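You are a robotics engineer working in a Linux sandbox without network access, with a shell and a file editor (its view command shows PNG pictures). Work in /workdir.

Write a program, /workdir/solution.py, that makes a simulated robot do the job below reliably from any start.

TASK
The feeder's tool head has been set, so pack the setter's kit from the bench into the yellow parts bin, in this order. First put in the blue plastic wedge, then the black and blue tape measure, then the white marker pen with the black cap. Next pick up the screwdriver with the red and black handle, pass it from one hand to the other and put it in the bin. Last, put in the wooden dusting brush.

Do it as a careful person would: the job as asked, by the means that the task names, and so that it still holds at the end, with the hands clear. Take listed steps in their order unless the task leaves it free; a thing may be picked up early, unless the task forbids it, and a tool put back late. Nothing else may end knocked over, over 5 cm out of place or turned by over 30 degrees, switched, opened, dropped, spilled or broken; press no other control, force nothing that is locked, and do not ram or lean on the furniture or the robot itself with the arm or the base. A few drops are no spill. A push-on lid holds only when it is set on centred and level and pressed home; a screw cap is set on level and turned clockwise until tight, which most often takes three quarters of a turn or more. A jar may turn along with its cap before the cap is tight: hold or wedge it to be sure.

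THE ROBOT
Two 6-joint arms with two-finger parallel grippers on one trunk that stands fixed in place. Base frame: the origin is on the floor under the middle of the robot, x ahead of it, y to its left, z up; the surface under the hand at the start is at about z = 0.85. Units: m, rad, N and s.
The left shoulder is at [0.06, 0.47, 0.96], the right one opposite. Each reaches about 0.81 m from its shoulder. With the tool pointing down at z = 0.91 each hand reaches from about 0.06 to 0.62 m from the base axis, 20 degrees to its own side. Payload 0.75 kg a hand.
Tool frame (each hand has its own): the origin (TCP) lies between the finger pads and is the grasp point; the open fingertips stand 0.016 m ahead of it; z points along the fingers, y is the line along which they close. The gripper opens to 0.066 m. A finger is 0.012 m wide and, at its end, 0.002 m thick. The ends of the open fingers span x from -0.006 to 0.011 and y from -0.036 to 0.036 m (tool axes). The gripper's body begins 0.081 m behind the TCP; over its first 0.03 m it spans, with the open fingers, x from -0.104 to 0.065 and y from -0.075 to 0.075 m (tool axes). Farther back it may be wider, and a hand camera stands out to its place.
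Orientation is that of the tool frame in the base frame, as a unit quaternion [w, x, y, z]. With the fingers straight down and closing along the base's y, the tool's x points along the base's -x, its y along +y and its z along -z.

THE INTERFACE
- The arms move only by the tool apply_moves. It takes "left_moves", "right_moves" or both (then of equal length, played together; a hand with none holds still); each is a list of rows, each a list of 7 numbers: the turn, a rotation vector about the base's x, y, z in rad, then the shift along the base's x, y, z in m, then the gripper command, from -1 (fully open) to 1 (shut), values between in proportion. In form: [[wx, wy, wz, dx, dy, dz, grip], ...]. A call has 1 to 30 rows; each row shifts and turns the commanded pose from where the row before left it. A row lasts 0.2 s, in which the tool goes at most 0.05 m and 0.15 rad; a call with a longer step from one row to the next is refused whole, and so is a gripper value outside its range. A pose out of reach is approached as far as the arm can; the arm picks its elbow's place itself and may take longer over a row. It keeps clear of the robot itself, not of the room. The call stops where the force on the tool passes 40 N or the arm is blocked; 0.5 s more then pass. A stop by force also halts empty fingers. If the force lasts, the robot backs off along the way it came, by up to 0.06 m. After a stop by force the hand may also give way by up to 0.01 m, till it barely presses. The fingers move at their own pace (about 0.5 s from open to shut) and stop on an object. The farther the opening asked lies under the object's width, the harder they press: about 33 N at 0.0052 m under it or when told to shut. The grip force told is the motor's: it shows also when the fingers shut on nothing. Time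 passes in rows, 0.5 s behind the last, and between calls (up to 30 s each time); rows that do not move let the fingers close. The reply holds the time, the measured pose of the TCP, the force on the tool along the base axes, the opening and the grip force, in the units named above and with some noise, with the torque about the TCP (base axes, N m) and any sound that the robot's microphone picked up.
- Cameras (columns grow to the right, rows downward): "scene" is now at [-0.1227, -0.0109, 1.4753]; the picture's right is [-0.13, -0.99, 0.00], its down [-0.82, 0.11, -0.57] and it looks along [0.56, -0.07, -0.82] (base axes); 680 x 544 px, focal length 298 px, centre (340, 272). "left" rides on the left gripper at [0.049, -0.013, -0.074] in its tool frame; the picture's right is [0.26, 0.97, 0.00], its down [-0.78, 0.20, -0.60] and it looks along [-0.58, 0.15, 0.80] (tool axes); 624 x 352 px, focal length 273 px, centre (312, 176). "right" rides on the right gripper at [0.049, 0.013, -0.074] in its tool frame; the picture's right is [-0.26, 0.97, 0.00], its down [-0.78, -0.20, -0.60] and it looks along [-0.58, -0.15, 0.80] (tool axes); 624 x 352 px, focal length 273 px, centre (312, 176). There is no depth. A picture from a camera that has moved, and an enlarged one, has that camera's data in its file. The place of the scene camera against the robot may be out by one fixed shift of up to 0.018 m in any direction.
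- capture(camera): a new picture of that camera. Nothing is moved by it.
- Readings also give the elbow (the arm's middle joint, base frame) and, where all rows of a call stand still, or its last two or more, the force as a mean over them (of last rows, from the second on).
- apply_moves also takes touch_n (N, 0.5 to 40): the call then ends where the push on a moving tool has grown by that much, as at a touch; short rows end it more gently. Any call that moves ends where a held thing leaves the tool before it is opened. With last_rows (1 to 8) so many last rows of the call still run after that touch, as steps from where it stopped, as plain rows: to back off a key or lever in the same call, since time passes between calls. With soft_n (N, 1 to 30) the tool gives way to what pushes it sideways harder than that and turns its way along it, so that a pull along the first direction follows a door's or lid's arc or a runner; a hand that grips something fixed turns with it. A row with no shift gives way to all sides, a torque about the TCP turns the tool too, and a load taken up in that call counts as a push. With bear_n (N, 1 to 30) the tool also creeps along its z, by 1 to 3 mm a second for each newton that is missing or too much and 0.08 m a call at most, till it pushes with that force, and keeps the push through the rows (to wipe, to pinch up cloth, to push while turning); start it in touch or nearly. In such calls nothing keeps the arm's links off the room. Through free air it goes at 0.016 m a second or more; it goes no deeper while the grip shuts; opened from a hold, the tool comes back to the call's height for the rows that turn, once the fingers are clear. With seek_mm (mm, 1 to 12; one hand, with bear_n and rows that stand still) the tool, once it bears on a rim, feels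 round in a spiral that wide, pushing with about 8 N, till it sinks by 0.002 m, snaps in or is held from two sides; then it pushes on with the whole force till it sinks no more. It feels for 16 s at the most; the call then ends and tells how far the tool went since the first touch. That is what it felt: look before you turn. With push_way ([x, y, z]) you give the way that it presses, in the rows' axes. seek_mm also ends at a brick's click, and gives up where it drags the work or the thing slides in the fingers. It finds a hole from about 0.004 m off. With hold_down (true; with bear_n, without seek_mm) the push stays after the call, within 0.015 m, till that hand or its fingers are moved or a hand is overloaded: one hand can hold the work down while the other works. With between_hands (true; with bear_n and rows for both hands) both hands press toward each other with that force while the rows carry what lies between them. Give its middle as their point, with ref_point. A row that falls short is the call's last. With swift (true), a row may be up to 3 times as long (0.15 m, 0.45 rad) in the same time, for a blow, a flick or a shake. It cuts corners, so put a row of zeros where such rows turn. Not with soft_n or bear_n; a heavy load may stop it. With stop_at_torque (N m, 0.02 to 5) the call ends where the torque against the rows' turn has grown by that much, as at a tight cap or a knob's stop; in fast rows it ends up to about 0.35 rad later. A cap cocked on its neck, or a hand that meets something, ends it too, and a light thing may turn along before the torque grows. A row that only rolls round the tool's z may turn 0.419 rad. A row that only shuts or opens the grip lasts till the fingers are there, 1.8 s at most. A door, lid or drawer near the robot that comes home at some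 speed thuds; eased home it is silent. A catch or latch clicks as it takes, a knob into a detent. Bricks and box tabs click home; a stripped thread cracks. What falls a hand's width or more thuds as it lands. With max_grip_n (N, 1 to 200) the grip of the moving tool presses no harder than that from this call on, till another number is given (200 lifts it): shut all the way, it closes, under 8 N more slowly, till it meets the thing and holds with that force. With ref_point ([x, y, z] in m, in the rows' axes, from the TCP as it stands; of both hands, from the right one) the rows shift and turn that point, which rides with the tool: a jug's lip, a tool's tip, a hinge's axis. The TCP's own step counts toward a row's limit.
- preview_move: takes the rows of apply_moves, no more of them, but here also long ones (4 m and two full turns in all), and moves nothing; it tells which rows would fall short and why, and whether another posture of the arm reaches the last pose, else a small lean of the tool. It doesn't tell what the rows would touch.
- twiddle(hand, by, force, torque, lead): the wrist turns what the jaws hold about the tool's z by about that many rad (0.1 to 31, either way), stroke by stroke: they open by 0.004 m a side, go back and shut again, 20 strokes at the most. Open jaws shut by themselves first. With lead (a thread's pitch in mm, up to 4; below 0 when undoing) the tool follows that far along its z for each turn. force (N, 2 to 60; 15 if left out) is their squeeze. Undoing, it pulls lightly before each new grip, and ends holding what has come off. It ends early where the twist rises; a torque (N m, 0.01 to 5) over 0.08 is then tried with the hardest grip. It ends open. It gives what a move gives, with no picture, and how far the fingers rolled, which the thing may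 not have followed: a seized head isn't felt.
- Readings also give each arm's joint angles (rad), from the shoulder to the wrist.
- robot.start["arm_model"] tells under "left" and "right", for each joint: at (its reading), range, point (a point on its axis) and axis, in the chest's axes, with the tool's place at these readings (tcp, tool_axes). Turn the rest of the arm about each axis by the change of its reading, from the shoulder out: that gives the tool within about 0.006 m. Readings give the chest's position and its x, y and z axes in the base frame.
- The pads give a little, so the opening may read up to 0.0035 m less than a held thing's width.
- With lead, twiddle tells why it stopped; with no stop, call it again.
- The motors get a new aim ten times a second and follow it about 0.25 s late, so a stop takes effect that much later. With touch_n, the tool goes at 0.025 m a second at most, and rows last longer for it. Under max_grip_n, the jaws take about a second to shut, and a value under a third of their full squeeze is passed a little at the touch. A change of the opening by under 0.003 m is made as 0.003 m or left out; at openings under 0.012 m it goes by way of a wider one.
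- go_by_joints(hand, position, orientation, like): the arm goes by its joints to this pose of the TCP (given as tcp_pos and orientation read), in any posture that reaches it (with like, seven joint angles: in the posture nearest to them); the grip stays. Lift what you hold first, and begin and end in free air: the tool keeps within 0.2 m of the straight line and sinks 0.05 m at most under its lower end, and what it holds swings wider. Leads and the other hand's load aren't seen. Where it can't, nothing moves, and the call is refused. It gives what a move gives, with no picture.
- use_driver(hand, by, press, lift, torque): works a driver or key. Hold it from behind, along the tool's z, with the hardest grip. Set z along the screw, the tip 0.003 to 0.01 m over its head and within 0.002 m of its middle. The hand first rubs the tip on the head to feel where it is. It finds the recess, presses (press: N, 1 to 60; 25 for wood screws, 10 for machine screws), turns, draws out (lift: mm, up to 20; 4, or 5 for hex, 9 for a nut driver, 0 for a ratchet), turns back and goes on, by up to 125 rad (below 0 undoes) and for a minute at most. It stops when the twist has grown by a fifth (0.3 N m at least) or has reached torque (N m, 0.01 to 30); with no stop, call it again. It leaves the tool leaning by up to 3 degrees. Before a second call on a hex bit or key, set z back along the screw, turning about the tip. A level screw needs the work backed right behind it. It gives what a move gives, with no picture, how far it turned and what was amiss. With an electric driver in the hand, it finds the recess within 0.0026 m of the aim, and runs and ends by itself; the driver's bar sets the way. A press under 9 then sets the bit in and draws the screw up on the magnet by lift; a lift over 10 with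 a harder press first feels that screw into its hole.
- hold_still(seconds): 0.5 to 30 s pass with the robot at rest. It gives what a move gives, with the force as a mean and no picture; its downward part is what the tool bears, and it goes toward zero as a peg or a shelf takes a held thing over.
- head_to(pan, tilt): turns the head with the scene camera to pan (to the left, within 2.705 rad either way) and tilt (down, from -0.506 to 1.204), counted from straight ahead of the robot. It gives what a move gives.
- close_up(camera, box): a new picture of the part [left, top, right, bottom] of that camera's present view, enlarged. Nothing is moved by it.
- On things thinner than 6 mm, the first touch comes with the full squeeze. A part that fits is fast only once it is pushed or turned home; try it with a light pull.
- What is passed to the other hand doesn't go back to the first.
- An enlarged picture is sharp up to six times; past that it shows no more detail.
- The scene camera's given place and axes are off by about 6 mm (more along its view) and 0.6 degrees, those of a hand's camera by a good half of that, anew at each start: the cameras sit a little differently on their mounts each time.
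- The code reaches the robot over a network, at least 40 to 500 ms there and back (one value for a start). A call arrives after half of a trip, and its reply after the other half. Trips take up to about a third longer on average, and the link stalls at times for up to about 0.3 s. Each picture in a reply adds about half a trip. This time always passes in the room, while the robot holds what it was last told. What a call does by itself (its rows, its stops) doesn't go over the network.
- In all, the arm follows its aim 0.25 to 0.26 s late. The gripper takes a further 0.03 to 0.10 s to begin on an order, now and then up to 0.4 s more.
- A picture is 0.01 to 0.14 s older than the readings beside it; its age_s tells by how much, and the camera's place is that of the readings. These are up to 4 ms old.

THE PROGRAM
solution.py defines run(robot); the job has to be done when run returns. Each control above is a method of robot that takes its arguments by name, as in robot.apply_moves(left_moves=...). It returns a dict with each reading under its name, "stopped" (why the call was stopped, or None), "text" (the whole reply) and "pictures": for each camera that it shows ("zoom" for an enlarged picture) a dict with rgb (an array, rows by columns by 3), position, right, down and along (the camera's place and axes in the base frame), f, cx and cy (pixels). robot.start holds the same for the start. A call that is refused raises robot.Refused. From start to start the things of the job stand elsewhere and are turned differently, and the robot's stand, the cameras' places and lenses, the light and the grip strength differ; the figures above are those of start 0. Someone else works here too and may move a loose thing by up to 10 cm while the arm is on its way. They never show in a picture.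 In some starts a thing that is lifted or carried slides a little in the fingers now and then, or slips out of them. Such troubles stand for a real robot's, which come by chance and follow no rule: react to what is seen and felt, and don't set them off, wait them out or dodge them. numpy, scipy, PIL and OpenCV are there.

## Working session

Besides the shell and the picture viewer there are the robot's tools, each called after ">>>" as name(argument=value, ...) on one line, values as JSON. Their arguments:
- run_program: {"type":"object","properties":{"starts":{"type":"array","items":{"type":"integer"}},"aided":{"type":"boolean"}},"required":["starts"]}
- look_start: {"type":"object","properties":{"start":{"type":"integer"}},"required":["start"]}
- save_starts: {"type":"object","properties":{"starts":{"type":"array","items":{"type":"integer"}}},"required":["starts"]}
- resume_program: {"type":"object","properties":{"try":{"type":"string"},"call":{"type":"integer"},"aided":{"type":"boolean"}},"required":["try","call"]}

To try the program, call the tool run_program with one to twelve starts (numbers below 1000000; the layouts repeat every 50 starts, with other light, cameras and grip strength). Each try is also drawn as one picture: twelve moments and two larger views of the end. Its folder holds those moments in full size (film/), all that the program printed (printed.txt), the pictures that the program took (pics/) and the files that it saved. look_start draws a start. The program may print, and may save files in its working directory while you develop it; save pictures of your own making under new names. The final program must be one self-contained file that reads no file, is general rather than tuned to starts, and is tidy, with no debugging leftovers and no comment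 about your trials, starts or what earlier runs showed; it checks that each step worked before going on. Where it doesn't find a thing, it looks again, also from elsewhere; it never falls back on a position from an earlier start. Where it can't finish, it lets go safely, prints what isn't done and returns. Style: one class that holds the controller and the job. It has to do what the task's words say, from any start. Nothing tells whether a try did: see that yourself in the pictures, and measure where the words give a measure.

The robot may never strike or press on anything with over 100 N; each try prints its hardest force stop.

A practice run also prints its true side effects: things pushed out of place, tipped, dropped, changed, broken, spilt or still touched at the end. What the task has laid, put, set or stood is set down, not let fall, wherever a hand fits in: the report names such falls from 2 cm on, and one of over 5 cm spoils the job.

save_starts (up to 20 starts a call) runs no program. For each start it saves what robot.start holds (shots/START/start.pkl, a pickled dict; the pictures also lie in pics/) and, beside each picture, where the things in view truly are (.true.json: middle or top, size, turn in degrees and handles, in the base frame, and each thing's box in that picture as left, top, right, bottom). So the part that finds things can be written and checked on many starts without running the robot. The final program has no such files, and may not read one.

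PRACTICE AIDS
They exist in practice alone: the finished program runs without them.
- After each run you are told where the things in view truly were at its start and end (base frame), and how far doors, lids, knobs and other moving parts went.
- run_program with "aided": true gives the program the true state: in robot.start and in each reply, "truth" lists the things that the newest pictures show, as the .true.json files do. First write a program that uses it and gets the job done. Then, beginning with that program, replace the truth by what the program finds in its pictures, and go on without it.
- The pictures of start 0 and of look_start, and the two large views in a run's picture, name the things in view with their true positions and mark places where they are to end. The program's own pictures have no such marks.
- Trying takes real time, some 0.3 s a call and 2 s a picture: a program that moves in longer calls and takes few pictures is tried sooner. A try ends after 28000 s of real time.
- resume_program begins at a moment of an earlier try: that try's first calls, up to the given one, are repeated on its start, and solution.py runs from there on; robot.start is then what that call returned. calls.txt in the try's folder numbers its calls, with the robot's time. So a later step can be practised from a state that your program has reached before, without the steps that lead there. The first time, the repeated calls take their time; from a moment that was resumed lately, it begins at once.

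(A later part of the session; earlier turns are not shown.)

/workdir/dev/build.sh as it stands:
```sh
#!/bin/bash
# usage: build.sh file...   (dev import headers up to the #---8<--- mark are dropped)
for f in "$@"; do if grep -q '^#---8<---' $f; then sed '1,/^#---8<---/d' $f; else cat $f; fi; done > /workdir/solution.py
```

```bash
                for name in names:
                    if name not in self.poses:
                        self.discover(view, name, places)

    def lookouts(self, hand, spot, height):
        """Poses from which a hand's camera sees a spot of the bench, from several sides."""
        away = np.arctan2(*(spot - SHOULDER[hand][:2])[::-1])
        for turn in (0.0, 0.9, -0.9):
            T = pose([*spot, BENCH + height]) @ about(2, away + turn) @ pose([-0.05, 0, 0]) @ DOWN
            T = self.aloft(hand, within_reach(hand, T))
            if strain(hand, T) < 0.01:
                yield T

    def find(self, name):
        """Looks for a thing everywhere: with the scene camera, then from above with the hands' cameras."""
        self.poses.pop(name, None)
        self.survey([name])
        spots = np.array([(x, y) for y in (0.12, -0.12, 0.36, -0.36, 0.58, -0.58) for x in (0.6, 0.36)])
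        if "bin" in self.poses:
            spots = spots[np.argsort(np.linalg.norm(spots - self.poses["bin"][:2, 3] - [0.12, 0], axis=1))]
        for spot in spots:
            if name in self.poses:
                break
            hand = "left" if spot[1] > 0 else "right"
            self.park(OTHER[hand])
            for T in itertools.islice(self.lookouts(hand, spot, 0.26), 1):
                self.travel(hand, T)
                view = self.hand_view(hand)
                self.take_stock(view)
                self.discover(view, name, BENCH_TILES[np.linalg.norm(BENCH_TILES - spot, axis=1) < 0.3])
        return name in self.poses

    def view_bin(self, hand, count):
        """Looks at the bin with an empty hand from so many sides, which also tells that arm's errors."""
        self.park(OTHER[hand])
        self.open_to(hand, FULL_GAP)
        for T in itertools.islice(self.lookouts(hand, self.poses["bin"][:2, 3], 0.26), count):
            self.travel(hand, T)
            view = self.hand_view(hand)
            if self.locate(view, "bin"):
                self.practised.add(hand)
            self.take_stock(view, "bin")

    def check_hold(self, hand):
        """Tells whether a hand still has its load, and measures how that now sits between the fingers."""
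        if not self.holding(hand):
            return False
        held, view = self.held[hand], self.hand_view(hand)
        view.hidden, best = view.blind, None
        spread = [0.008, 0.0015, 0.006, 0.03, 0.15, 0.02]
        for slide, swing in ((0, 0), (0.015, 0), (-0.015, 0), (0, 0.25), (0, -0.25), (0, 0.6), (0, -0.6)):
            guess = pose([slide, 0, 0], [0, swing, 0]) @ held.hold
            seen = judge(view, held.name, fit(view, SHAPES[held.name], guess, spread, (30, 20, 14, 9, 7, 6), np.eye(4)))
            if best is None or seen.quality > best.quality + 0.05:
                best = seen
            if best.quality > 0.8:
                break
        if best.quality > 0.5:
            held.hold = best.pose
        held.view, held.seen = view, best
        return True

    # ------------------------------------------------------------ planning

    def pit(self, name, width, margin=0.006):
        """What the planning of a placing needs to know of the bin and its contents."""
        B, rest = self.poses["bin"], resting_poses(name)[0]
        contents = [(other, B @ T) for other, T in self.packed.items() if other in ("wedge", "tape")]
        return Record(pose=B, heights=np.maximum(relief([("bin", B)], margin), relief(contents, 0.002)),
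                      gap=width + 0.008, attitude=np.eye(4), lowest=apply(rest, [HOLDS[name].point])[0, 2] + 0.004,
                      aside=0.25 * (name in ("wedge", "tape")), lengthwise=0.03 * (name == "wedge"))

    def plan_taking(self, hand, spans):
        """The hold on the screwdriver's handle, within one of these spans, that lets a hand set it down best."""
        pit = self.pit("screwdriver", 0.034)

        def cost(along, pitch, flip, *place):
            hold = handle_hold(along, pitch, flip)
            return placing(hand, "screwdriver", hold, pit, *place)[1] + 0.01 * pitch ** 2

        plans = [minimise(cost, [span, (-0.6, 0.6), (-1, 1)] + PLACE_RANGES, self.rng) for span in spans]
        return min(plans, key=lambda plan: plan[1])[0][:3]

    def plan_grasp(self, hand, name, to_pass):
        """The grasp that suits the thing's place on the bench and, unless it is to be passed on, the bin."""
        P, spec = self.poses[name], HOLDS[name]
        width = width_between_fingers(name, grasp_poses(name, P, *np.zeros((4, 1)))[1][0])
        gap, pit = min(width + 0.028, FULL_GAP), self.pit(name, width)
        heights = relief([(other, T) for other, T in self.poses.items() if other != name], 0.008)
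        middle = 0.0
        if to_pass:
            taken = self.plan_taking(OTHER[hand], [(-0.086, -0.012)])[0]
            middle = (-0.082 if taken > -0.052 else taken + 0.04) - spec.point[0]

        def cost(along, pitch, roll, flip, *place):
            G, hold = grasp_poses(name, P, middle + along, pitch, roll, flip)
            total = grasp_cost(hand, heights, gap, G, pitch, roll) + 0.003 * (along / spec.leeway) ** 2
            return total + placing(hand, name, hold, pit, *place)[1] if place else total

        ranges = [(-spec.leeway, spec.leeway), (-0.7, 0.7), (-0.45, 0.45), (-1, 1)] + PLACE_RANGES * (not to_pass)
        best, total = minimise(cost, ranges, self.rng)
        G, hold = (poses[0] for poses in grasp_poses(name, P, middle + best[:1], *best[1:4, None]))
        return Record(hand=hand, cost=total, on_thing=inverse(P) @ G, hold=hold, gap=gap, width=width, planned_for=P,
                      possible=grasp_cost(hand, heights, gap, G, 0, 0) < 0.05, best=best)

    def plan_placing(self, hand, margin, near=None):
        """The tool's pose for setting its load down in the bin; near is an earlier plan to stay close to."""
        held = self.held[hand]
        pit = self.pit(held.name, self.gap(hand) + 0.002, margin)
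        ranges = PLACE_RANGES if near is None else near.best[:, None] + np.outer([0.012, 0.012, 0.15, 0.2, 0.15], [-1, 1])
        hold = held.hold
        if HOLDS[held.name].round:
            hold = hold @ about(0, -np.arctan2(hold[1, 2], hold[1, 1]) + np.pi * (hold[0, 0] > 0))
        best, cost = minimise(lambda *place: placing(hand, held.name, hold, pit, *place)[1], ranges, self.rng)
        return Record(best=best, cost=cost, goal=placing(hand, held.name, hold, pit, *best[:, None])[0][0], gap=pit.gap)

    def plan_pass(self, giver):
        """Where the hands meet: the giver's pose, the taker's, and the hold that the taker gets."""
        taker, hold = OTHER[giver], self.held[giver].hold
        gripped = inverse(hold)[0, 3]
        spans = [(low, high) for low, high in ((-0.086, gripped - 0.036), (gripped + 0.036, -0.01)) if low < high]
        new_hold = handle_hold(*self.plan_taking(taker, spans))
        rolls = np.radians(np.arange(0, 361, 10))
        room = room_between_hands(hold, new_hold, rolls)
        heights, bin_frame = relief(self.poses.items(), 0.03), inverse(self.poses["bin"])

        def meeting(x, y, z, yaw, slope, roll, between):
            S = pose(np.stack([x, y, z], -1)) @ about(2, yaw) @ about(1, slope) @ pose([0.05, 0, 0]) @ about(0, roll)
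            return {giver: S @ inverse(hold), taker: S @ about(0, between) @ inverse(new_hold)}

        def cost(x, y, z, yaw, slope, roll, between):
            poses = meeting(x, y, z, yaw, slope, roll, between)
            total = 3 * np.maximum(0.018 - np.interp(between, rolls, room), 0) + 0.02 * slope ** 2 + 0.1 * z
            for hand, T in poses.items():
                total += strain(hand, T) + strain(hand, backed(T, 0.14)) + 0.02 * np.maximum(0.3 - joint_room(hand, T), 0)
                total += 3 * np.maximum(0.04 - headroom(heights, T, BODY_CLOUD), 0)
                total += 0.1 * np.maximum(0.5 + T[..., 1, 2] * np.sign(SHOULDER[hand][1]), 0)
            total += 3 * np.maximum(0.04 - headroom(heights, poses[giver] @ hold, CLOUDS["screwdriver"]), 0)
            over_bin = (BIN_INSIDE + 0.05 - np.abs(apply(bin_frame, np.stack([x, y, z], -1))[:, :2])).min(-1)
            return total + 0.2 * np.maximum(over_bin, 0)

        ranges = [(0.3, 0.6), (-0.3, 0.3), (0.95, 1.2), (-3.2, 3.2), (-0.5, 0.5), (-3.2, 3.2), (0, 2 * np.pi)]
        best, total = minimise(cost, ranges, self.rng)
        poses = meeting(*best)
        return Record(giver=poses[giver], on_thing=inverse(poses[giver] @ hold) @ poses[taker], cost=total, best=best)

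    # ------------------------------------------------------------ handling

    def choose_grasp(self, name):
        """The best grasp of either hand, or None."""
        hands = sorted(OTHER, key=lambda hand: np.linalg.norm(self.poses[name][:3, 3] - SHOULDER[hand]))
        plans = []
        for hand in hands:
            if np.linalg.norm(self.poses[name][:3, 3] - SHOULDER[hand]) < 0.78:
                plan = self.plan_grasp(hand, name, to_pass=name == "screwdriver" and hand != self.taker)
                if plan.possible:
                    plans.append(plan)
                    if name == "screwdriver" or plan.cost < 0.06:
                        break
        return min(plans, key=lambda plan: plan.cost, default=None)

    def approach(self, name, plan):
        """Comes down over a thing with two looks at it. False if it isn't where the plan needs it."""
        hand = plan.hand
        top = apply(self.poses[name], CLOUDS[name])[:, 2].max()
        for height, back in ((0.1, 0.035), (0.04, 0.0)):
            G = self.poses[name] @ plan.on_thing
            T = within_reach(hand, shifted(G, back * unit(G[:3, 0] * [1, 1, 0]) + (top + height - G[2, 3]) * UP))
            if back:
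                room = headroom(relief(self.poses.items(), 0.015), T, hand_cloud(FULL_GAP))
                self.travel(hand, within_reach(hand, shifted(T, max(0.025 - room, 0) * UP)))
            else:
                self.follow(hand, [within_reach(hand, shifted(T, max(self.tool(hand)[2, 3] - T[2, 3], 0) * UP))])
                self.open_to(hand, plan.gap)
                self.ease_to(hand, T)
            view = self.hand_view(hand)
            self.take_stock(view, name)
            if not self.locate(view, name):
                del self.poses[name]
                return False
            if distance(self.poses[name], plan.planned_for) > 0.02 or angle_between(self.poses[name], plan.planned_for) > 0.2:
                return False
        return True

    def pick(self, name):
        """Picks a thing up from the bench. Returns the hand that has it, or None."""
        if name not in self.poses and not self.find(name):
            raise RuntimeError(f"the {KIT[name]} is nowhere to be seen")
        plan = self.choose_grasp(name)
        if plan is None:
            raise RuntimeError(f"neither hand can get at the {KIT[name]}")
        hand = plan.hand
        self.park(OTHER[hand])
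        if hand not in self.practised:
            self.view_bin(hand, 3)
        self.open_to(hand, FULL_GAP)
        if not self.approach(name, plan):
            return None
        G = self.poses[name] @ plan.on_thing
        self.settle(hand, within_reach(hand, shifted(G, (self.tool(hand) - G)[2, 3] * UP)))
        if self.ease_to(hand, G) < 0.008:
            missed = (inverse(G) @ self.tool(hand))[:3, 3] * [1, 0, 1]
            self.open_to(hand, 0)
            if abs(self.gap(hand) - plan.width) < 0.009:
                self.held[hand] = Record(name=name, hold=shifted(plan.hold, -missed))
                del self.poses[name]
                self.rise(hand)
                return hand if self.check_hold(hand) else None
            self.open_to(hand, plan.gap)
        self.rise(hand)
        return None

    def pass_on(self, giver):
        """Passes the screwdriver to the other hand. Returns that hand, or None."""
        taker, held = OTHER[giver], self.held[giver]
        self.park(taker)
        if taker not in self.practised:
            self.view_bin(taker, 3)
            self.park(taker)
        self.open_to(taker, FULL_GAP)
        for _ in range(3):
            plan, planned_hold = self.plan_pass(giver), held.hold
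            if not self.travel(giver, plan.giver):
                return None
            self.settle(giver, plan.giver, 0.005)
            if not self.check_hold(giver):
                return None
            if distance(held.hold, planned_hold) > 0.012 or angle_between(held.hold, planned_hold) > 0.2:
                continue
            goal = self.tool(giver) @ held.hold @ plan.on_thing
            self.travel(taker, backed(goal, 0.14))
            self.follow(taker, [backed(goal, 0.05)])
            self.settle(taker, backed(goal, 0.05))
            goal = self.sight_offer(taker) @ plan.on_thing
            self.settle(taker, backed(goal, 0.04))
            if self.holding(giver) and self.ease_to(taker, goal) < 0.008:
                self.open_to(taker, 0)
                if 0.02 < self.gap(taker) < 0.04:
                    self.held[taker], self.taker = Record(name=held.name, hold=inverse(plan.on_thing)), taker
                    self.held[giver] = None
                    self.open_to(giver, FULL_GAP)
                    self.follow(giver, line(giver, self.tool(giver), backed(self.tool(giver), 0.14), 0.02))
                    self.park(giver)
                    return taker if self.check_hold(taker) else None
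                self.open_to(taker, FULL_GAP)
            self.follow(taker, line(taker, self.tool(taker), backed(goal, 0.14), 0.02))
            self.park(taker)
            if not self.holding(giver):
                return None
        raise RuntimeError("the screwdriver can't be passed to the other hand")

    def sight_offer(self, taker):
        """Where the taker's camera sees the thing that the other hand holds out."""
        giver = OTHER[taker]
        held, view = self.held[giver], self.hand_view(taker)
        guess = self.tool(giver) @ held.hold
        view.camera, view.hidden = self.camera(view, self.errors), view.blind
        seen = sight(view, held.name, guess, [0.005, 0.005, 0.005, 0.03, 0.03, 0.03])
        held.offer = seen
        return seen.pose if seen.quality > 0.45 else guess

    def watch_bin(self, hand):
        """Checks, with the load over it, that the bin still stands where it did."""
        B = self.poses["bin"]
        if self.locate(self.scene_view(apply(pose(B[:3, 3]), block((-0.17, 0.17), (-0.2, 0.2), [0]))), "bin"):
            self.confirm(self.held[hand].view, "bin")
            return True
        return self.confirm(self.held[hand].view, "bin")

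    def put_in(self, hand):
        """Sets a hand's load down in the bin. False if the load was lost on the way."""
        held = self.held[hand]
        for attempt in range(5):
            margin = 0.006 + 0.001 * attempt
            plan = self.plan_placing(hand, margin)
            if not self.travel(hand, self.aloft(hand, plan.goal)) or not self.check_hold(hand):
                return False
            if not self.watch_bin(hand):
                self.park(hand)
                if not self.holding(hand):
                    return False
                if not self.locate(self.scene_view(), "bin"):
                    raise RuntimeError("the bin is nowhere to be seen")
                continue
            final = self.plan_placing(hand, margin, near=plan)
            over = self.aloft(hand, final.goal)
            if final.cost > plan.cost + 0.012 or distance(over, self.tool(hand)) > 0.05:
                continue
            self.follow(hand, [over])
            self.settle(hand, over)
            short = self.ease_to(hand, final.goal)
            if not self.holding(hand):
                return False
            if short < 0.015:
                self.let_go(hand, final.gap)
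                return True
            self.rise(hand)
            if not self.check_hold(hand):
                return False
        raise RuntimeError(f"the {KIT[held.name]} doesn't go into the bin")

    def let_go(self, hand, gap):
        """Opens the fingers just enough, notes where the load has come to lie, and draws the hand out."""
        held, B = self.held[hand], self.poses["bin"]
        P = self.tool(hand) @ held.hold
        lying = pose([*P[:2, 3], BIN_FLOOR - BENCH], heading(P) * UP) @ resting_poses(held.name)[0]
        self.open_to(hand, gap)
        self.held[hand], self.packed[held.name] = None, inverse(B) @ lying
        self.rise(hand)

    def recover(self):
        """After a step that failed: forgets lost loads and lifts the hands clear."""
        for hand in OTHER:
            if self.held[hand] and not self.holding(hand):
                self.held[hand] = None
                self.open_to(hand, FULL_GAP)

    def pack(self, name):
        for _ in range(8):
            hand = next((hand for hand in OTHER if self.held[hand]), None) or self.pick(name)
            if hand and name == "screwdriver" and hand != self.taker:
                hand = self.pass_on(hand)
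            if hand and self.put_in(hand):
                self.view_bin(hand, 1)
                return
            self.recover()
        raise RuntimeError(f"the {KIT[name]} keeps getting away")

    def run(self):
        try:
            for hand in OTHER:
                self.park(hand)
            self.readings = self.robot.head_to(pan=0.0, tilt=0.85)
            self.scene = self.scene_view()
            if not self.discover(self.scene, "bin", BENCH_TILES) and not self.find("bin"):
                raise RuntimeError("the bin is nowhere to be seen")
            self.survey(["wedge", "brush", "screwdriver", "marker", "tape"])
            for name in KIT:
                self.pack(name)
        except (RuntimeError, self.robot.Refused) as trouble:
            print(f"Stopped: {trouble}. Not packed:", ", ".join(KIT[name] for name in KIT if name not in self.packed))
        for hand in OTHER:
            self.park(hand)


def run(robot):
    KitPacker(robot).run()
E
python3 - <<'E'
s=open('p3_vision.py').read()
i=s.index("def make_view"); j=s.index("def bench_colour")
s=s[:i]+'''def camera_pose(picture):
    axes = np.stack([picture[key] for key in ("right", "down", "along")], 1)
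    return pose(picture["position"], Rotation.from_matrix(axes).as_rotvec())


def make_view(picture):
    """A picture with its camera, a soft mask for each colour of the kit, and masks for what is out of sight."""
    rgb = cv2.GaussianBlur(np.asarray(picture["rgb"], np.float32), (0, 0), 0.7)
    return Record(camera=camera_pose(picture), f=picture["f"], centre=np.array([picture["cx"], picture["cy"]]) - 0.5,
                  rgb=rgb, colours=colour_masks(rgb, bench_colour(rgb)),
                  blind=np.zeros(rgb.shape[:2], np.uint8), hidden=np.zeros(rgb.shape[:2], np.uint8))


'''+s[j:]
open('p3_vision.py','w').write(s)
s=open('p4_arm.py').read()
s=s.replace("from p1_geom import *","from p2_model import *")
s=s.replace('''def joint_room(''','''def arm_solids(hand, joints, gap):
    """Generous convex bodies, as points in the base frame, that cover an arm and its hand."""
    T = forward(hand, joints)
    elbow = apply(pose(SHOULDER[hand]) @ about(2, joints[0]) @ about(1, joints[1]), [UPPER_ARM])[0]
    wrist = T[:3, 3] - HAND_LENGTH * T[:3, 2]
    cube = block(*[(-1, 1)] * 3)
    links = [np.vstack([end + 0.042 * cube for end in ends]) for ends in ((SHOULDER[hand], elbow), (elbow, wrist))]
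    parts = [apply(T, points) for _, points in HAND_BODY + finger_shape(gap, whole=True)]
    return links + [(points[:, None] + 0.005 * cube).reshape(-1, 3) for points in parts]


def joint_room(''')
open('p4_arm.py','w').write(s)
E
cat > debug.py <<'E'
from p6_job import *
#---8<---

import pickle, time, traceback
np.set_printoptions(precision=3, suppress=True, linewidth=200)
SHORT={'pile wedge':'wedge','parts bin':'bin','tape measure':'tape','marker pen':'marker','cross screwdriver':'screwdriver','dusting brush':'brush'}
def mm(v): return np.round(np.asarray(v)*1000).astype(int)
def dg(v): return np.round(np.degrees(v),1)
class Spy:
    def __init__(s,robot): s.r=robot; s.start=robot.start; s.Refused=robot.Refused; s.truth={}; s.n=0; s.pics=[]; s.log=None
    def __getattr__(s,k):
        f=getattr(s.r,k)
        def g(**kw):
            o=f(**kw); s.n+=1
            t=o.get('truth')
            if t and o.get('pictures'):
                t=t['things'] if isinstance(t,dict) else t
                s.truth.update({SHORT[x['name']]:x for x in t if x['name'] in SHORT})
            if o.get('pictures'): s.pic=list(o['pictures'].values())[0]
            if o.get('stopped'): s.log('   stop:',o['stopped'][:90])
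            for l in o.get('text','').splitlines():
                if any(w in l for w in('sound','heard','short','thud')): s.log('   text:',l[:150])
            return o
        return g
_sight,_fit,_judge=sight,fit,judge
class Debug(KitPacker):
    def __init__(s,robot):
        s.lines=[]; s.views=[]; robot.log=s.log
        super().__init__(robot)
        global judge
        def judge(view,name,seen):
            seen=_judge(view,name,seen)
            if hasattr(view,'rec'): view.rec['seen'].append((name,view.camera.copy(),seen.guess,seen.pose,seen.quality,seen.shown,np.packbits(view.hidden>0)))
            return seen
    def log(s,*a): s.lines.append('%3d %5.1f '%(s.robot.n,s.readings['t'])+' '.join(str(x) for x in a))
    def keep(s,v,tag):
        p=dict(s.robot.pic); p['rgb']=cv2.imencode('.jpg',np.ascontiguousarray(p['rgb'][...,::-1]),[1,97,cv2.IMWRITE_JPEG_SAMPLING_FACTOR,cv2.IMWRITE_JPEG_SAMPLING_FACTOR_444])[1]
        v.rec=dict(pic=p,tag=tag,n=s.robot.n,seen=[],truth=dict(s.robot.truth),camera=s.camera(v,s.errors),mount=s.mounts.get(v.source),gap={h:s.gap(h) for h in OTHER},poses=dict(s.poses),packed=dict(s.packed),held={h:(x.name,x.hold) for h,x in s.held.items() if x},tools={h:s.tool(h) for h in OTHER},blind=np.packbits(v.blind>0))
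        s.views.append(v.rec); s.log('view',len(s.views)-1,tag); return v
    def hand_view(s,h): return s.keep(super().hand_view(h),h)
    def scene_view(s,points=None): return s.keep(super().scene_view(points),'scene')
    def err(s,n):
        t=s.robot.truth.get(n)
        if not t or n not in s.poses: return ''
        return 'err %s %.1f'%(mm(s.poses[n][:2,3]-t['centre'][:2]),(np.degrees(heading(s.poses[n]))-t['yaw']+90)%180-90)
    def fuse(s,view,name,seen):
        ok=super().fuse(view,name,seen)
        s.log('  fuse',name,'q%.2f sh%.2f chi%.0f'%(seen.quality,seen.shown,seen.surprise),'' if ok else 'REJECT',s.err(name)); return ok
    def discover(s,view,name,places):
        ok=super().discover(view,name,places); s.log('  discover',name,ok); return ok
    def plan_grasp(s,h,n,to_pass):
        p=super().plan_grasp(h,n,to_pass); s.log('PLAN grasp',h,n,'c%d'%mm(p.cost),p.possible,mm(p.best[:1]),dg(p.best[1:3]),mm(p.best[4:6]),dg(p.best[6:])); return p
    def plan_placing(s,h,m,near=None):
        p=super().plan_placing(h,m,near); s.log('PLAN place',h,'c%d'%mm(p.cost),mm(p.best[:2]),dg(p.best[2:]),'z',mm(p.goal[2,3]),'tilt',dg(np.arccos(-p.goal[2,2]))); return p
    def plan_pass(s,g):
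        p=super().plan_pass(g); s.log('PLAN pass c%d'%mm(p.cost),p.best[:3],dg(p.best[3:]),'giver at',mm(inverse(s.held[g].hold)[0,3]),'taker at',mm(p.on_thing[0,3])); return p
    def ease_to(s,h,goal):
        d=super().ease_to(h,goal); s.log('ease',h,mm((s.tool(h)-goal)[:3,3]),dg(turn_between(goal,s.tool(h))),'F',s.readings[h+'_force']); return d
    def open_to(s,h,g):
        super().open_to(h,g)
        if g<FULL_GAP: s.log('grip',h,mm(g),'->',round(s.gap(h)*1000,1),s.readings[h+'_finger_force'])
    def check_hold(s,h):
        b=s.held[h].hold if s.held[h] else None; ok=super().check_hold(h)
        if ok:
            x=s.held[h]; D=x.seen.pose@inverse(b); s.log('hold',x.name,'q%.2f'%x.seen.quality,'moved',mm(D[:3,3]),dg(turn_between(b,x.seen.pose)),'gap',round(s.gap(h)*1000,1))
        else: s.log('LOST',h)
        return ok
    def sight_offer(s,t):
        P=super().sight_offer(t); o=s.held[OTHER[t]].offer; s.log('offer q%.2f'%o.quality,mm((o.pose-o.guess)[:3,3]),dg(turn_between(o.guess,o.pose))); return P
    def travel(s,h,goal):
        ok=super().travel(h,goal)
        if not ok or distance(s.tool(h),goal)>.025: s.log('TRAVEL',h,ok,mm((s.tool(h)-goal)[:3,3]))
        return ok
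    def let_go(s,h,gap):
        x=s.held[h]; P=s.tool(h)@x.hold
        s.log('RELEASE',x.name,'lowest',mm(apply(P,CLOUDS[x.name])[:,2].min()-BIN_FLOOR),'point',mm(apply(P,[HOLDS[x.name].point])[0,2]-s.pit(x.name,0).lowest))
        super().let_go(h,gap)
    def pick(s,n): s.log('PICK',n); return super().pick(n)
    def find(s,n): s.log('FIND',n); return super().find(n)
    def recover(s): s.log('RECOVER'); return super().recover()
def run(robot):
    d=Debug(Spy(robot)); t0=time.process_time()
    try: d.run()
    except Exception: d.log(traceback.format_exc()); print(traceback.format_exc()[-600:])
    d.log('errors',dg(d.errors[:12]),mm(d.errors[12:15]),'mount',d.mount_match,'cpu',time.process_time()-t0)
    open('log.txt','w').write('\n'.join(d.lines)+'\n'); pickle.dump(d.views,open('log.pkl','wb'))
    print('packed',len(d.packed),'recover',sum('RECOVER' in l for l in d.lines),'cpu %d'%(time.process_time()-t0))
E
cat > mk.sh <<'E'
#!/bin/bash
cd /workdir/dev; ./build.sh p1_geom.py p2_model.py p3_vision.py p4_arm.py p5_plan.py p6_job.py "$@"; cd ..; python3 -c "import solution"; rm -rf __pycache__
E
chmod +x mk.sh; ./mk.sh debug.py; wc -l ../solution.py
```

```text
1341 ../solution.py
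```

>>> run_program(starts=[1], aided=true)

```text
start 1: the program ran to its end; ended at 147 s after 99 calls; force stops 0; side effects: wedge is still touched; picture: runs/010_start1/film.png
truly, at the start (base frame, m): pile wedge middle [0.502, 0.203, 0.861], turned 148.0 degrees; parts bin middle [0.372, -0.045, 0.912], turned -114.0 degrees; tape measure middle [0.462, -0.229, 0.883], turned 69.0 degrees; marker pen middle [0.382, 0.424, 0.859], turned -127.0 degrees; cross screwdriver middle [0.383, -0.373, 0.865], turned 23.0 degrees; dusting brush middle [0.51, 0.315, 0.873], turned 161.0 degrees; pile ticket middle [0.53, -0.4, 0.85], its own corners [[0.495, -0.335, 0.85], [0.489, -0.461, 0.85], [0.565, -0.465, 0.85], [0.571, -0.339, 0.851]], 100% lying open; ticket pad middle [0.55, -0.57, 0.855], turned -86.0 degrees; pile ticket middle [0.53, -0.25, 0.85], its own corners [[0.49, -0.188, 0.85], [0.494, -0.315, 0.85], [0.57, -0.312, 0.851], [0.566, -0.185, 0.85]], 100% lying open
truly, at the end (base frame, m): pile wedge middle [0.297, 0.467, 1.143], turned -180.0 degrees; parts bin middle [0.372, -0.045, 0.912], turned -114.0 degrees; tape measure middle [0.462, -0.229, 0.883], turned 69.0 degrees; marker pen middle [0.382, 0.424, 0.859], turned -127.0 degrees; cross screwdriver middle [0.383, -0.373, 0.865], turned 23.0 degrees; dusting brush middle [0.51, 0.315, 0.873], turned 161.0 degrees; pile ticket middle [0.53, -0.4, 0.85], its own corners [[0.495, -0.335, 0.85], [0.489, -0.461, 0.85], [0.565, -0.465, 0.85], [0.571, -0.339, 0.851]], 100% lying open; ticket pad middle [0.55, -0.57, 0.855], turned -86.0 degrees
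Stopped: the blue wedge doesn't go into the bin. Not packed: blue wedge, tape measure, marker pen, screwdriver, dusting brush
packed 0 recover 0 cpu 18
```

```bash
cd /workdir; ls; ls runs; wc -l dev/*.py solution.py; cat runs/010_start1/log.txt | head -150
```

```text
dev
pics
runs
shots
solution.py
start0
tmp
002_start1
003_start1
004_start0
005_start0
005_start10
005_start12
005_start2
005_start3
005_start5
005_start7
005_start8
006_start16
007_start1
007_start4
007_start6
008_start1
009_start1
010_start1
    16 dev/common.py
    11 dev/data.py
    14 dev/dbg.py
    87 dev/debug.py
    28 dev/e1.py
    36 dev/e2.py
    14 dev/e3.py
    33 dev/e4.py
    32 dev/e5.py
    32 dev/e6.py
    60 dev/fitfinger.py
    66 dev/fitshape.py
    44 dev/lib0.py
     9 dev/mont.py
   161 dev/old_vision.py
   108 dev/p1_geom.py
    94 dev/p2_model.py
   249 dev/p3_vision.py
    75 dev/p4_arm.py
   112 dev/p5_plan.py
   629 dev/p6_job.py
    31 dev/shapes_p.py
    35 dev/t_plan.py
    21 dev/t_search.py
    17 dev/t_show.py
  1341 solution.py
  3355 total
  4   5.6 view 0 scene
  4   5.6   fuse bin q0.92 sh1.00 chi0  err [12  7] 0.1
  4   5.6   discover bin True
  5   5.6 view 1 scene
  5   5.6   fuse bin q0.97 sh0.68 chi0  err [12  7] -0.1
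  5   5.6   fuse wedge q0.98 sh1.00 chi0  err [13  8] 0.2
  5   5.6   discover wedge True
  5   5.6   fuse brush q0.97 sh1.00 chi0  err [13  9] -0.9
  5   5.6   discover brush True
  5   5.6   discover screwdriver False
  5   5.6   fuse marker q0.90 sh1.00 chi0  err [14  9] -0.0
  5   5.6   discover marker True
  5   5.6   discover tape False
  6   5.6 view 2 scene
  6   5.6   fuse bin q0.94 sh0.99 chi0  err [12  7] -0.2
  6   5.6   fuse screwdriver q0.87 sh1.00 chi0  err [7 9] -0.3
  6   5.6   discover screwdriver True
  6   5.6   fuse tape q1.00 sh1.00 chi0  err [11  7] 1.2
  6   5.6   discover tape True
  6   5.6 PICK wedge
  6   5.6 PLAN grasp left wedge c54 True [12] [13.8 -0.3] [  8 -30] [-90.4 -12.3  -0.7]
  9  23.9 view 3 left
  9  23.9   fuse bin q1.00 sh0.55 chi1  err [8 4] -0.2
 11  26.9 view 4 left
 11  26.9   fuse bin q0.94 sh0.65 chi2  err [4 4] -0.1
 11  26.9   fuse wedge q1.00 sh0.65 chi0  err [4 6] 0.2
 11  26.9   fuse tape q0.81 sh0.81 chi0  err [2 5] 1.0
 13  31.6 view 5 left
 13  31.6   fuse bin q0.97 sh0.47 chi4  err [2 5] 0.2
 13  31.6   fuse screwdriver q0.84 sh0.99 chi1  err [-1  6] 0.1
 16  36.9 view 6 left
 16  36.9   fuse brush q0.94 sh0.70 chi0  err [-1  4] -0.3
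 16  36.9   fuse wedge q0.99 sh1.00 chi0  err [0 4] 0.7
 18  39.9 grip left 66 -> 66.1 0.1
 21  45.2 ease left [-1  0 -1] [-0.1  0.1 -0.2] F [3.1, -1.7, 6.1]
 22  45.2 view 7 left
 22  45.2   fuse brush q0.92 sh0.46 chi0  err [-1  4] -0.3
 22  45.2   fuse wedge q1.00 sh0.98 chi0  err [0 5] 0.7
 24  49.1 ease left [ 1 -1  1] [-0.  -0.2 -0. ] F [2.4, -3.0, 6.3]
 26  52.3 grip left 0 -> 37.1 27.1
 28  54.1 view 8 left
 28  54.1 hold wedge q0.99 moved [0 0 0] [ 0.2 -0.7 -0.5] gap 37.1
 28  54.1 PLAN place left c49 [ 10 -29] [-90.1 -11.7   0. ] z 896 tilt 1.4
 30  57.9 view 9 left
 30  57.9 hold wedge q0.99 moved [0 0 0] [ 0.2  0.1 -0.1] gap 37.1
 31  57.9 view 10 scene
 31  57.9   fuse bin q0.90 sh0.75 chi0  err [1 4] 0.1
 31  57.9 PLAN place left c46 [  2 -30] [-90.4  -7.9   6.4] z 890 tilt 7.9
 41  73.6    stop: stopped in row 2 (left hand): the force on the tool changed by as much as was asked; the c
 42  75.9    stop: stopped in row 1 (left hand): the force on the tool changed by as much as was asked; the c
 43  77.4    stop: stopped in row 1 (left hand): the force on the tool changed by as much as was asked; the c
 43  78.6 ease left [-2  3 20] [0.  0.  0.1] F [-6.6, 14.2, -4.6]
 45  80.3 view 11 left
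 45  80.3 hold wedge q0.99 moved [0 0 0] [0.1 0.1 0. ] gap 37.1
 45  80.3 PLAN place left c50 [ -7 -31] [-90.8 -12.    0.5] z 896 tilt 1.3
 47  82.3 view 12 left
 47  82.3 hold wedge q0.99 moved [0 0 0] [ 0.1 -0.   0. ] gap 37.1
 48  82.3 view 13 scene
 48  82.3   fuse bin q0.90 sh0.74 chi0  err [1 4] 0.1
 48  82.3   fuse bin q0.99 sh0.26 chi1  err [0 5] 0.1
 48  82.3 PLAN place left c49 [ -7 -30] [-90.  -11.9   0.6] z 896 tilt 1.4
 53  88.2    stop: stopped in row 1 (left hand): the force on the tool changed by as much as was asked; the c
 54  89.8    stop: stopped in row 1 (left hand): the force on the tool changed by as much as was asked; the c
 55  91.1    stop: stopped in row 1 (left hand): the force on the tool changed by as much as was asked; the c
 55  92.5 ease left [  0  -3 119] [-2.7 -1.7 -0.3] F [-7.0, 14.0, -8.6]
 57  93.5 view 14 left
 57  93.5 hold wedge q0.99 moved [0 0 0] [0.  0.1 0. ] gap 37.1
 57  93.5 PLAN place left c51 [ -7 -29] [-89.1 -11.7   0.4] z 896 tilt 1.6
 59  95.5 view 15 left
 59  95.5 hold wedge q0.99 moved [0 0 0] [ 0. -0.  0.] gap 37.1
 60  95.5 view 16 scene
 60  95.5   fuse bin q0.90 sh0.75 chi0  err [0 5] 0.1
 60  95.5 PLAN place left c49 [ -7 -31] [-90.  -11.9   0.7] z 896 tilt 1.4
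 63  99.6    stop: stopped in row 1 (left hand): the force on the tool changed by as much as was asked; the c
 67 106.2    stop: stopped in row 1 (left hand): the force on the tool changed by as much as was asked; the c
 68 107.6    stop: stopped in row 1 (left hand): the force on the tool changed by as much as was asked; the c
 69 109.2    stop: stopped in row 1 (left hand): the force on the tool changed by as much as was asked; the c
 69 110.7 ease left [-1  0 86] [-3.8 -1.9  0.2] F [-0.7, 0.7, -0.5]
 71 111.9 view 17 left
 71 111.9 hold wedge q0.99 moved [0 0 0] [0. 0. 0.] gap 37.1
 71 111.9 PLAN place left c50 [  6 -30] [-89.4 -12.1   0.3] z 896 tilt 1.3
 73 114.0 view 18 left
 73 114.0 hold wedge q0.99 moved [0 0 0] [-0.  0.  0.] gap 37.1
 74 114.0 view 19 scene
 74 114.0   fuse bin q0.90 sh0.72 chi0  err [0 5] 0.1
 74 114.0   fuse bin q0.99 sh0.26 chi0  err [0 5] 0.1
 74 114.0 PLAN place left c49 [  7 -31] [-90.  -11.9   0.6] z 896 tilt 1.5
 79 120.0    stop: stopped in row 1 (left hand): the force on the tool changed by as much as was asked; the c
 80 121.5    stop: stopped in row 1 (left hand): the force on the tool changed by as much as was asked; the c
 81 122.9    stop: stopped in row 1 (left hand): the force on the tool changed by as much as was asked; the c
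 81 124.2 ease left [ -1   0 140] [-5.5 -2.9 -0.1] F [-8.4, 16.6, -12.6]
 83 125.3 view 20 left
 83 125.3 hold wedge q0.99 moved [0 0 0] [-0.1  0.1  0. ] gap 37.1
 83 125.3 PLAN place left c51 [  6 -28] [-91.4 -11.5   0.6] z 896 tilt 1.9
 85 127.3 view 21 left
 85 127.3 hold wedge q0.99 moved [0 0 0] [ 0.  -0.1  0. ] gap 37.1
 86 127.3 view 22 scene
 86 127.3   fuse bin q0.90 sh0.72 chi0  err [0 5] 0.1
 86 127.3 PLAN place left c50 [ -6 -28] [-89.9 -11.9   0.5] z 896 tilt 1.4
 91 133.1    stop: stopped in row 1 (left hand): the force on the tool changed by as much as was asked; the c
 92 134.7    stop: stopped in row 1 (left hand): the force on the tool changed by as much as was asked; the c
 94 137.2    stop: stopped in row 1 (left hand): the force on the tool changed by as much as was asked; the c
 95 138.4    stop: stopped in row 1 (left hand): the force on the tool changed by as much as was asked; the c
 96 139.8    stop: stopped in row 1 (left hand): the force on the tool changed by as much as was asked; the c
 96 141.2 ease left [  1   2 131] [-4.7 -2.7 -0.3] F [-5.2, 10.7, -4.5]
 98 142.3 view 23 left
 98 142.3 hold wedge q0.99 moved [0 0 0] [0.  0.1 0. ] gap 37.1
 99 147.0 errors [ 0.1  0.   0.   1.   1.  -0.5  0.   0.   0.   0.   0.   0. ] [ 3  7 -9] mount {'left': np.float64(0.9935897435897436), 'right': 0.7} cpu 18.374033492
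```

```bash
cd /workdir/dev; cat mk.sh; cat p1_geom.py p2_model.py
```

```text
#!/bin/bash
cd /workdir/dev; ./build.sh p1_geom.py p2_model.py p3_vision.py p4_arm.py p5_plan.py p6_job.py "$@"; cd ..; python3 -c "import solution"; rm -rf __pycache__
import itertools
from types import SimpleNamespace as Record

import cv2
import numpy as np
from scipy.spatial import ConvexHull, cKDTree
from scipy.spatial.transform import Rotation

# ---------------------------------------------------------------- geometry
# Poses are 4 x 4 matrices in the base frame; most helpers also take stacks of them.

BENCH = 0.85
UP = np.array([0.0, 0.0, 1.0])


def pose(shift=(0, 0, 0), turn=(0, 0, 0)):
    """The pose with this origin and this rotation vector."""
    shift, turn = np.broadcast_arrays(np.asarray(shift, float), np.asarray(turn, float))
    T = np.zeros(shift.shape[:-1] + (4, 4))
    T[..., :3, :3] = Rotation.from_rotvec(turn.reshape(-1, 3).copy()).as_matrix().reshape(shift.shape + (3,))
    T[..., :3, 3] = shift
    T[..., 3, 3] = 1
    return T


def about(axis, angle):
    """A turn about the x (0), y (1) or z (2) axis."""
    T = np.zeros(np.shape(angle) + (4, 4))
    i, j = (axis + 1) % 3, (axis + 2) % 3
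    T[..., axis, axis] = T[..., 3, 3] = 1
    T[..., i, i] = T[..., j, j] = np.cos(angle)
    T[..., j, i], T[..., i, j] = np.sin(angle), -np.sin(angle)
    return T


def inverse(T):
    return np.linalg.inv(T)


def apply(T, points):
    return np.asarray(points, float) @ np.swapaxes(T[..., :3, :3], -1, -2) + T[..., None, :3, 3]


def shifted(T, shift):
    """T moved along the base axes."""
    return pose(shift) @ T


def turn_between(A, B):
    """The rotation vector, in base axes, that turns A into B."""
    return Rotation.from_matrix(B[..., :3, :3] @ np.swapaxes(A[..., :3, :3], -1, -2)).as_rotvec()


def distance(A, B):
    return np.linalg.norm((A - B)[..., :3, 3], axis=-1)


def angle_between(A, B):
    return np.linalg.norm(turn_between(A, B), axis=-1)


def heading(T):
    return np.arctan2(T[1, 0], T[0, 0])


def unit(v):
    return v / np.maximum(np.linalg.norm(v, axis=-1, keepdims=True), 1e-12)


def block(xs, ys, zs):
    return np.array(list(itertools.product(xs, ys, zs)), float)


def lathe(*profile):
    """Points of a body of revolution about x, from (x, radius) pairs."""
    a = np.linspace(0, 2 * np.pi, 20, endpoint=False)
    return np.array([(x, r * np.cos(t), r * np.sin(t)) for x, r in profile for t in a])


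def rounded(xs, ys, zs, r):
    """Points of a block whose edges are rounded by r."""
    core = block(*[(lo + r, hi - r) for lo, hi in (xs, ys, zs)])
    ball = unit(np.array([d for d in itertools.product((-1, 0, 1), repeat=3) if any(d)], float))
    middle = core.mean(0)
    return np.array([c + r * d for c in core for d in ball if np.all(d * (c - middle) >= 0)])


def pivot(T, turn):
    """T turned about its own origin by a rotation vector in base axes."""
    turned = pose(turn=turn) @ T
    turned[..., :3, 3] = T[..., :3, 3]
    return turned


def corners(parts):
    return np.vstack([points for _, points in parts])


def cloud(parts, count):
    """So many points, spread evenly over the corners and edges of a shape."""
    share = np.linspace(0, 1, 25)[:, None, None, None]
    faces = np.vstack([points[ConvexHull(points).simplices] for _, points in parts])
    pool = np.unique(np.round(faces + share * (np.roll(faces, 1, 1) - faces), 4).reshape(-1, 3), axis=0)
    chosen, room = [], np.linalg.norm(pool - pool.mean(0), axis=1)
    for _ in range(count):
        chosen.append(pool[room.argmax()])
        room = np.minimum(room, np.linalg.norm(pool - chosen[-1], axis=1))
    return np.array(chosen)
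from p1_geom import *
#---8<---


# ---------------------------------------------------------------- shapes
# A shape is a list of convex parts, each (colour, corner points), about the middle of the thing.

def prism(profile, half_width):
    """An outline in x and z, drawn out along y."""
    return np.array([(x, y, z) for x, z in profile for y in (-half_width, half_width)])


def disc(radius, start=0.0, end=2 * np.pi):
    return [(radius * np.cos(a), radius * np.sin(a)) for a in np.linspace(start, end, 17)]


def bin_shape():
    """The bin: x across, y from its low front to its back; the walls lean out a little."""
    full, low = (-0.0625, 0.0618), (-0.0625, 0.0066)
    across, front, back = (-0.0716, 0.0716), (-0.1166, -0.1136), (0.1139, 0.1169)
    parts = [block(across, back, full), block(across, front, low), block(across, (0.106, 0.1169), (0.042, 0.051)),
             block(across, (-0.1166, 0.1169), (-0.0625, -0.0585))]
    for side in (-1, 1):
        parts.append(np.vstack([block([side * 0.0746], (-0.1136, 0.1139), full),
                                block([side * 0.0716], (-0.1166, 0.1169), full)]))
        parts.append(block((side * 0.0635, side * 0.0716), front, full))
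    for points in parts:
        points[:, :2] *= 1 - 0.2 * (0.0618 - points[:, 2:])
    return [("yellow", points) for points in parts]


def finger_shape(gap, whole=False):
    """The two fingers in the tool frame: their pointed halves, or with the bulging roots as well."""
    parts = [np.vstack([block((-0.0018, 0.0081), (0.0004, 0.0024), [0.016]),
                        block((-0.0211, 0.0198), (0.0055, 0.0255), [-0.04])])]
    if whole:
        parts.append(np.vstack([block((-0.022, 0.022), (0.005, 0.026), (-0.04, -0.066)),
                                block((-0.029, 0.028), (0.005, 0.029), (-0.047, -0.058))]))
    return [("dark", (points + [0, gap / 2, 0]) * [1, side, 1]) for points in parts for side in (-1, 1)]


# The rest of the hand in the tool frame: slide rail, motor, the two camera heads with their arms, wrist.
HAND_BODY = [("dark", block(*sides)) for sides in (
    ((-0.02, 0.02), (-0.075, 0.075), (-0.107, -0.081)), ((-0.06, 0.025), (-0.02, 0.02), (-0.135, -0.1)),
    ((0.04, 0.065), (-0.025, 0.025), (-0.093, -0.068)), ((-0.104, -0.06), (-0.022, 0.022), (-0.135, -0.081)),
    ((-0.03, 0.03), (-0.03, 0.03), (-0.23, -0.135)))]

SHAPES = {
    "bin": bin_shape(),
    "wedge": [("blue", prism([(-0.07, -0.011), (-0.07, -0.0097), (0.042, 0.0107), (0.07, 0.0107), (0.07, -0.011)],
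                             0.0188))],
    "tape": [("case", np.vstack([prism(disc(0.0342 - r, 0, np.pi) + [(r - 0.036, r - 0.0335), (0.037 - r, r - 0.0335)],
                                       0.012 + r) for r in (0, 0.003)])),
             ("case", prism(disc(0.0235), 0.0168)),
             ("case", prism([(0.0165, 0.0305), (0.021, 0.0322), (0.0295, 0.0238), (0.028, 0.019)], 0.0058))],
    "marker": [("dark", lathe((0.0188, 0.0096), (0.0637, 0.0096), (0.0668, 0.008))),
               ("white", lathe((-0.061, 0.0085), (0.0188, 0.0085))),
               ("dark", lathe((-0.068, 0.0078), (-0.067, 0.0087), (-0.061, 0.0087)))],
    "screwdriver": [("red", lathe((-0.1015, 0.007), (-0.0995, 0.0125), (-0.094, 0.0167), (-0.0855, 0.017))),
                    ("dark", lathe((-0.0855, 0.017), (-0.045, 0.0172), (-0.0244, 0.0128))),
                    ("red", lathe((-0.0244, 0.0128), (-0.008, 0.0136), (-0.0035, 0.0122))),
                    ("steel", lathe((-0.0035, 0.003), (0.087, 0.003))),
                    ("dark", lathe((0.087, 0.003), (0.097, 0.003), (0.102, 0.001)))],
    "brush": [("wood", rounded((-0.065, 0.065), (-0.018, 0.018), (0.0057, 0.023), 0.0055)),
              ("dark", block((-0.0605, 0.0605), (-0.0158, 0.0158), (-0.023, 0.0057)))],
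}


# How each thing is held, in its own frame: the best point, how far along x it may be missed, and the turns about
# x at which the thing can lie. Round things may be gripped from any side.
HOLDS = {
    "wedge": Record(point=(0.03, 0, -0.003), leeway=0.012, rests=(0, 90, 180, 270), round=False),
    "tape": Record(point=(0, 0, 0.003), leeway=0.004, rests=(0, 90, 270), round=False),
    "marker": Record(point=(0, 0, 0), leeway=0.012, rests=(0,), round=True),
    "screwdriver": Record(point=(-0.05, 0, 0), leeway=0.006, rests=(0,), round=True),
    "brush": Record(point=(0, 0, 0.01), leeway=0.02, rests=(0, 90, 180, 270), round=False),
}
CLOUDS = {name: cloud(parts, 110) for name, parts in SHAPES.items()}
FINGER_CLOUD, BODY_CLOUD = cloud(finger_shape(0.02, whole=True)[::2], 70), cloud(HAND_BODY, 260)


def hand_cloud(gap):
    finger = FINGER_CLOUD - [0, gap / 2 - 0.01, 0]
    return np.vstack([finger, finger * [1, -1, 1], BODY_CLOUD])


def resting_poses(name):
    """The ways in which a thing can lie on the bench at the origin, the usual one first."""
    poses = []
    for degrees in HOLDS[name].rests if name in HOLDS else (0,):
        slope = {("screwdriver", 0): 0.056, ("wedge", 180): -0.18}.get((name, degrees), 0.0)
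        T = about(1, slope) @ about(0, np.radians(degrees))
        poses.append(shifted(T, UP * (BENCH - apply(T, corners(SHAPES[name]))[:, 2].min())))
    return poses
```

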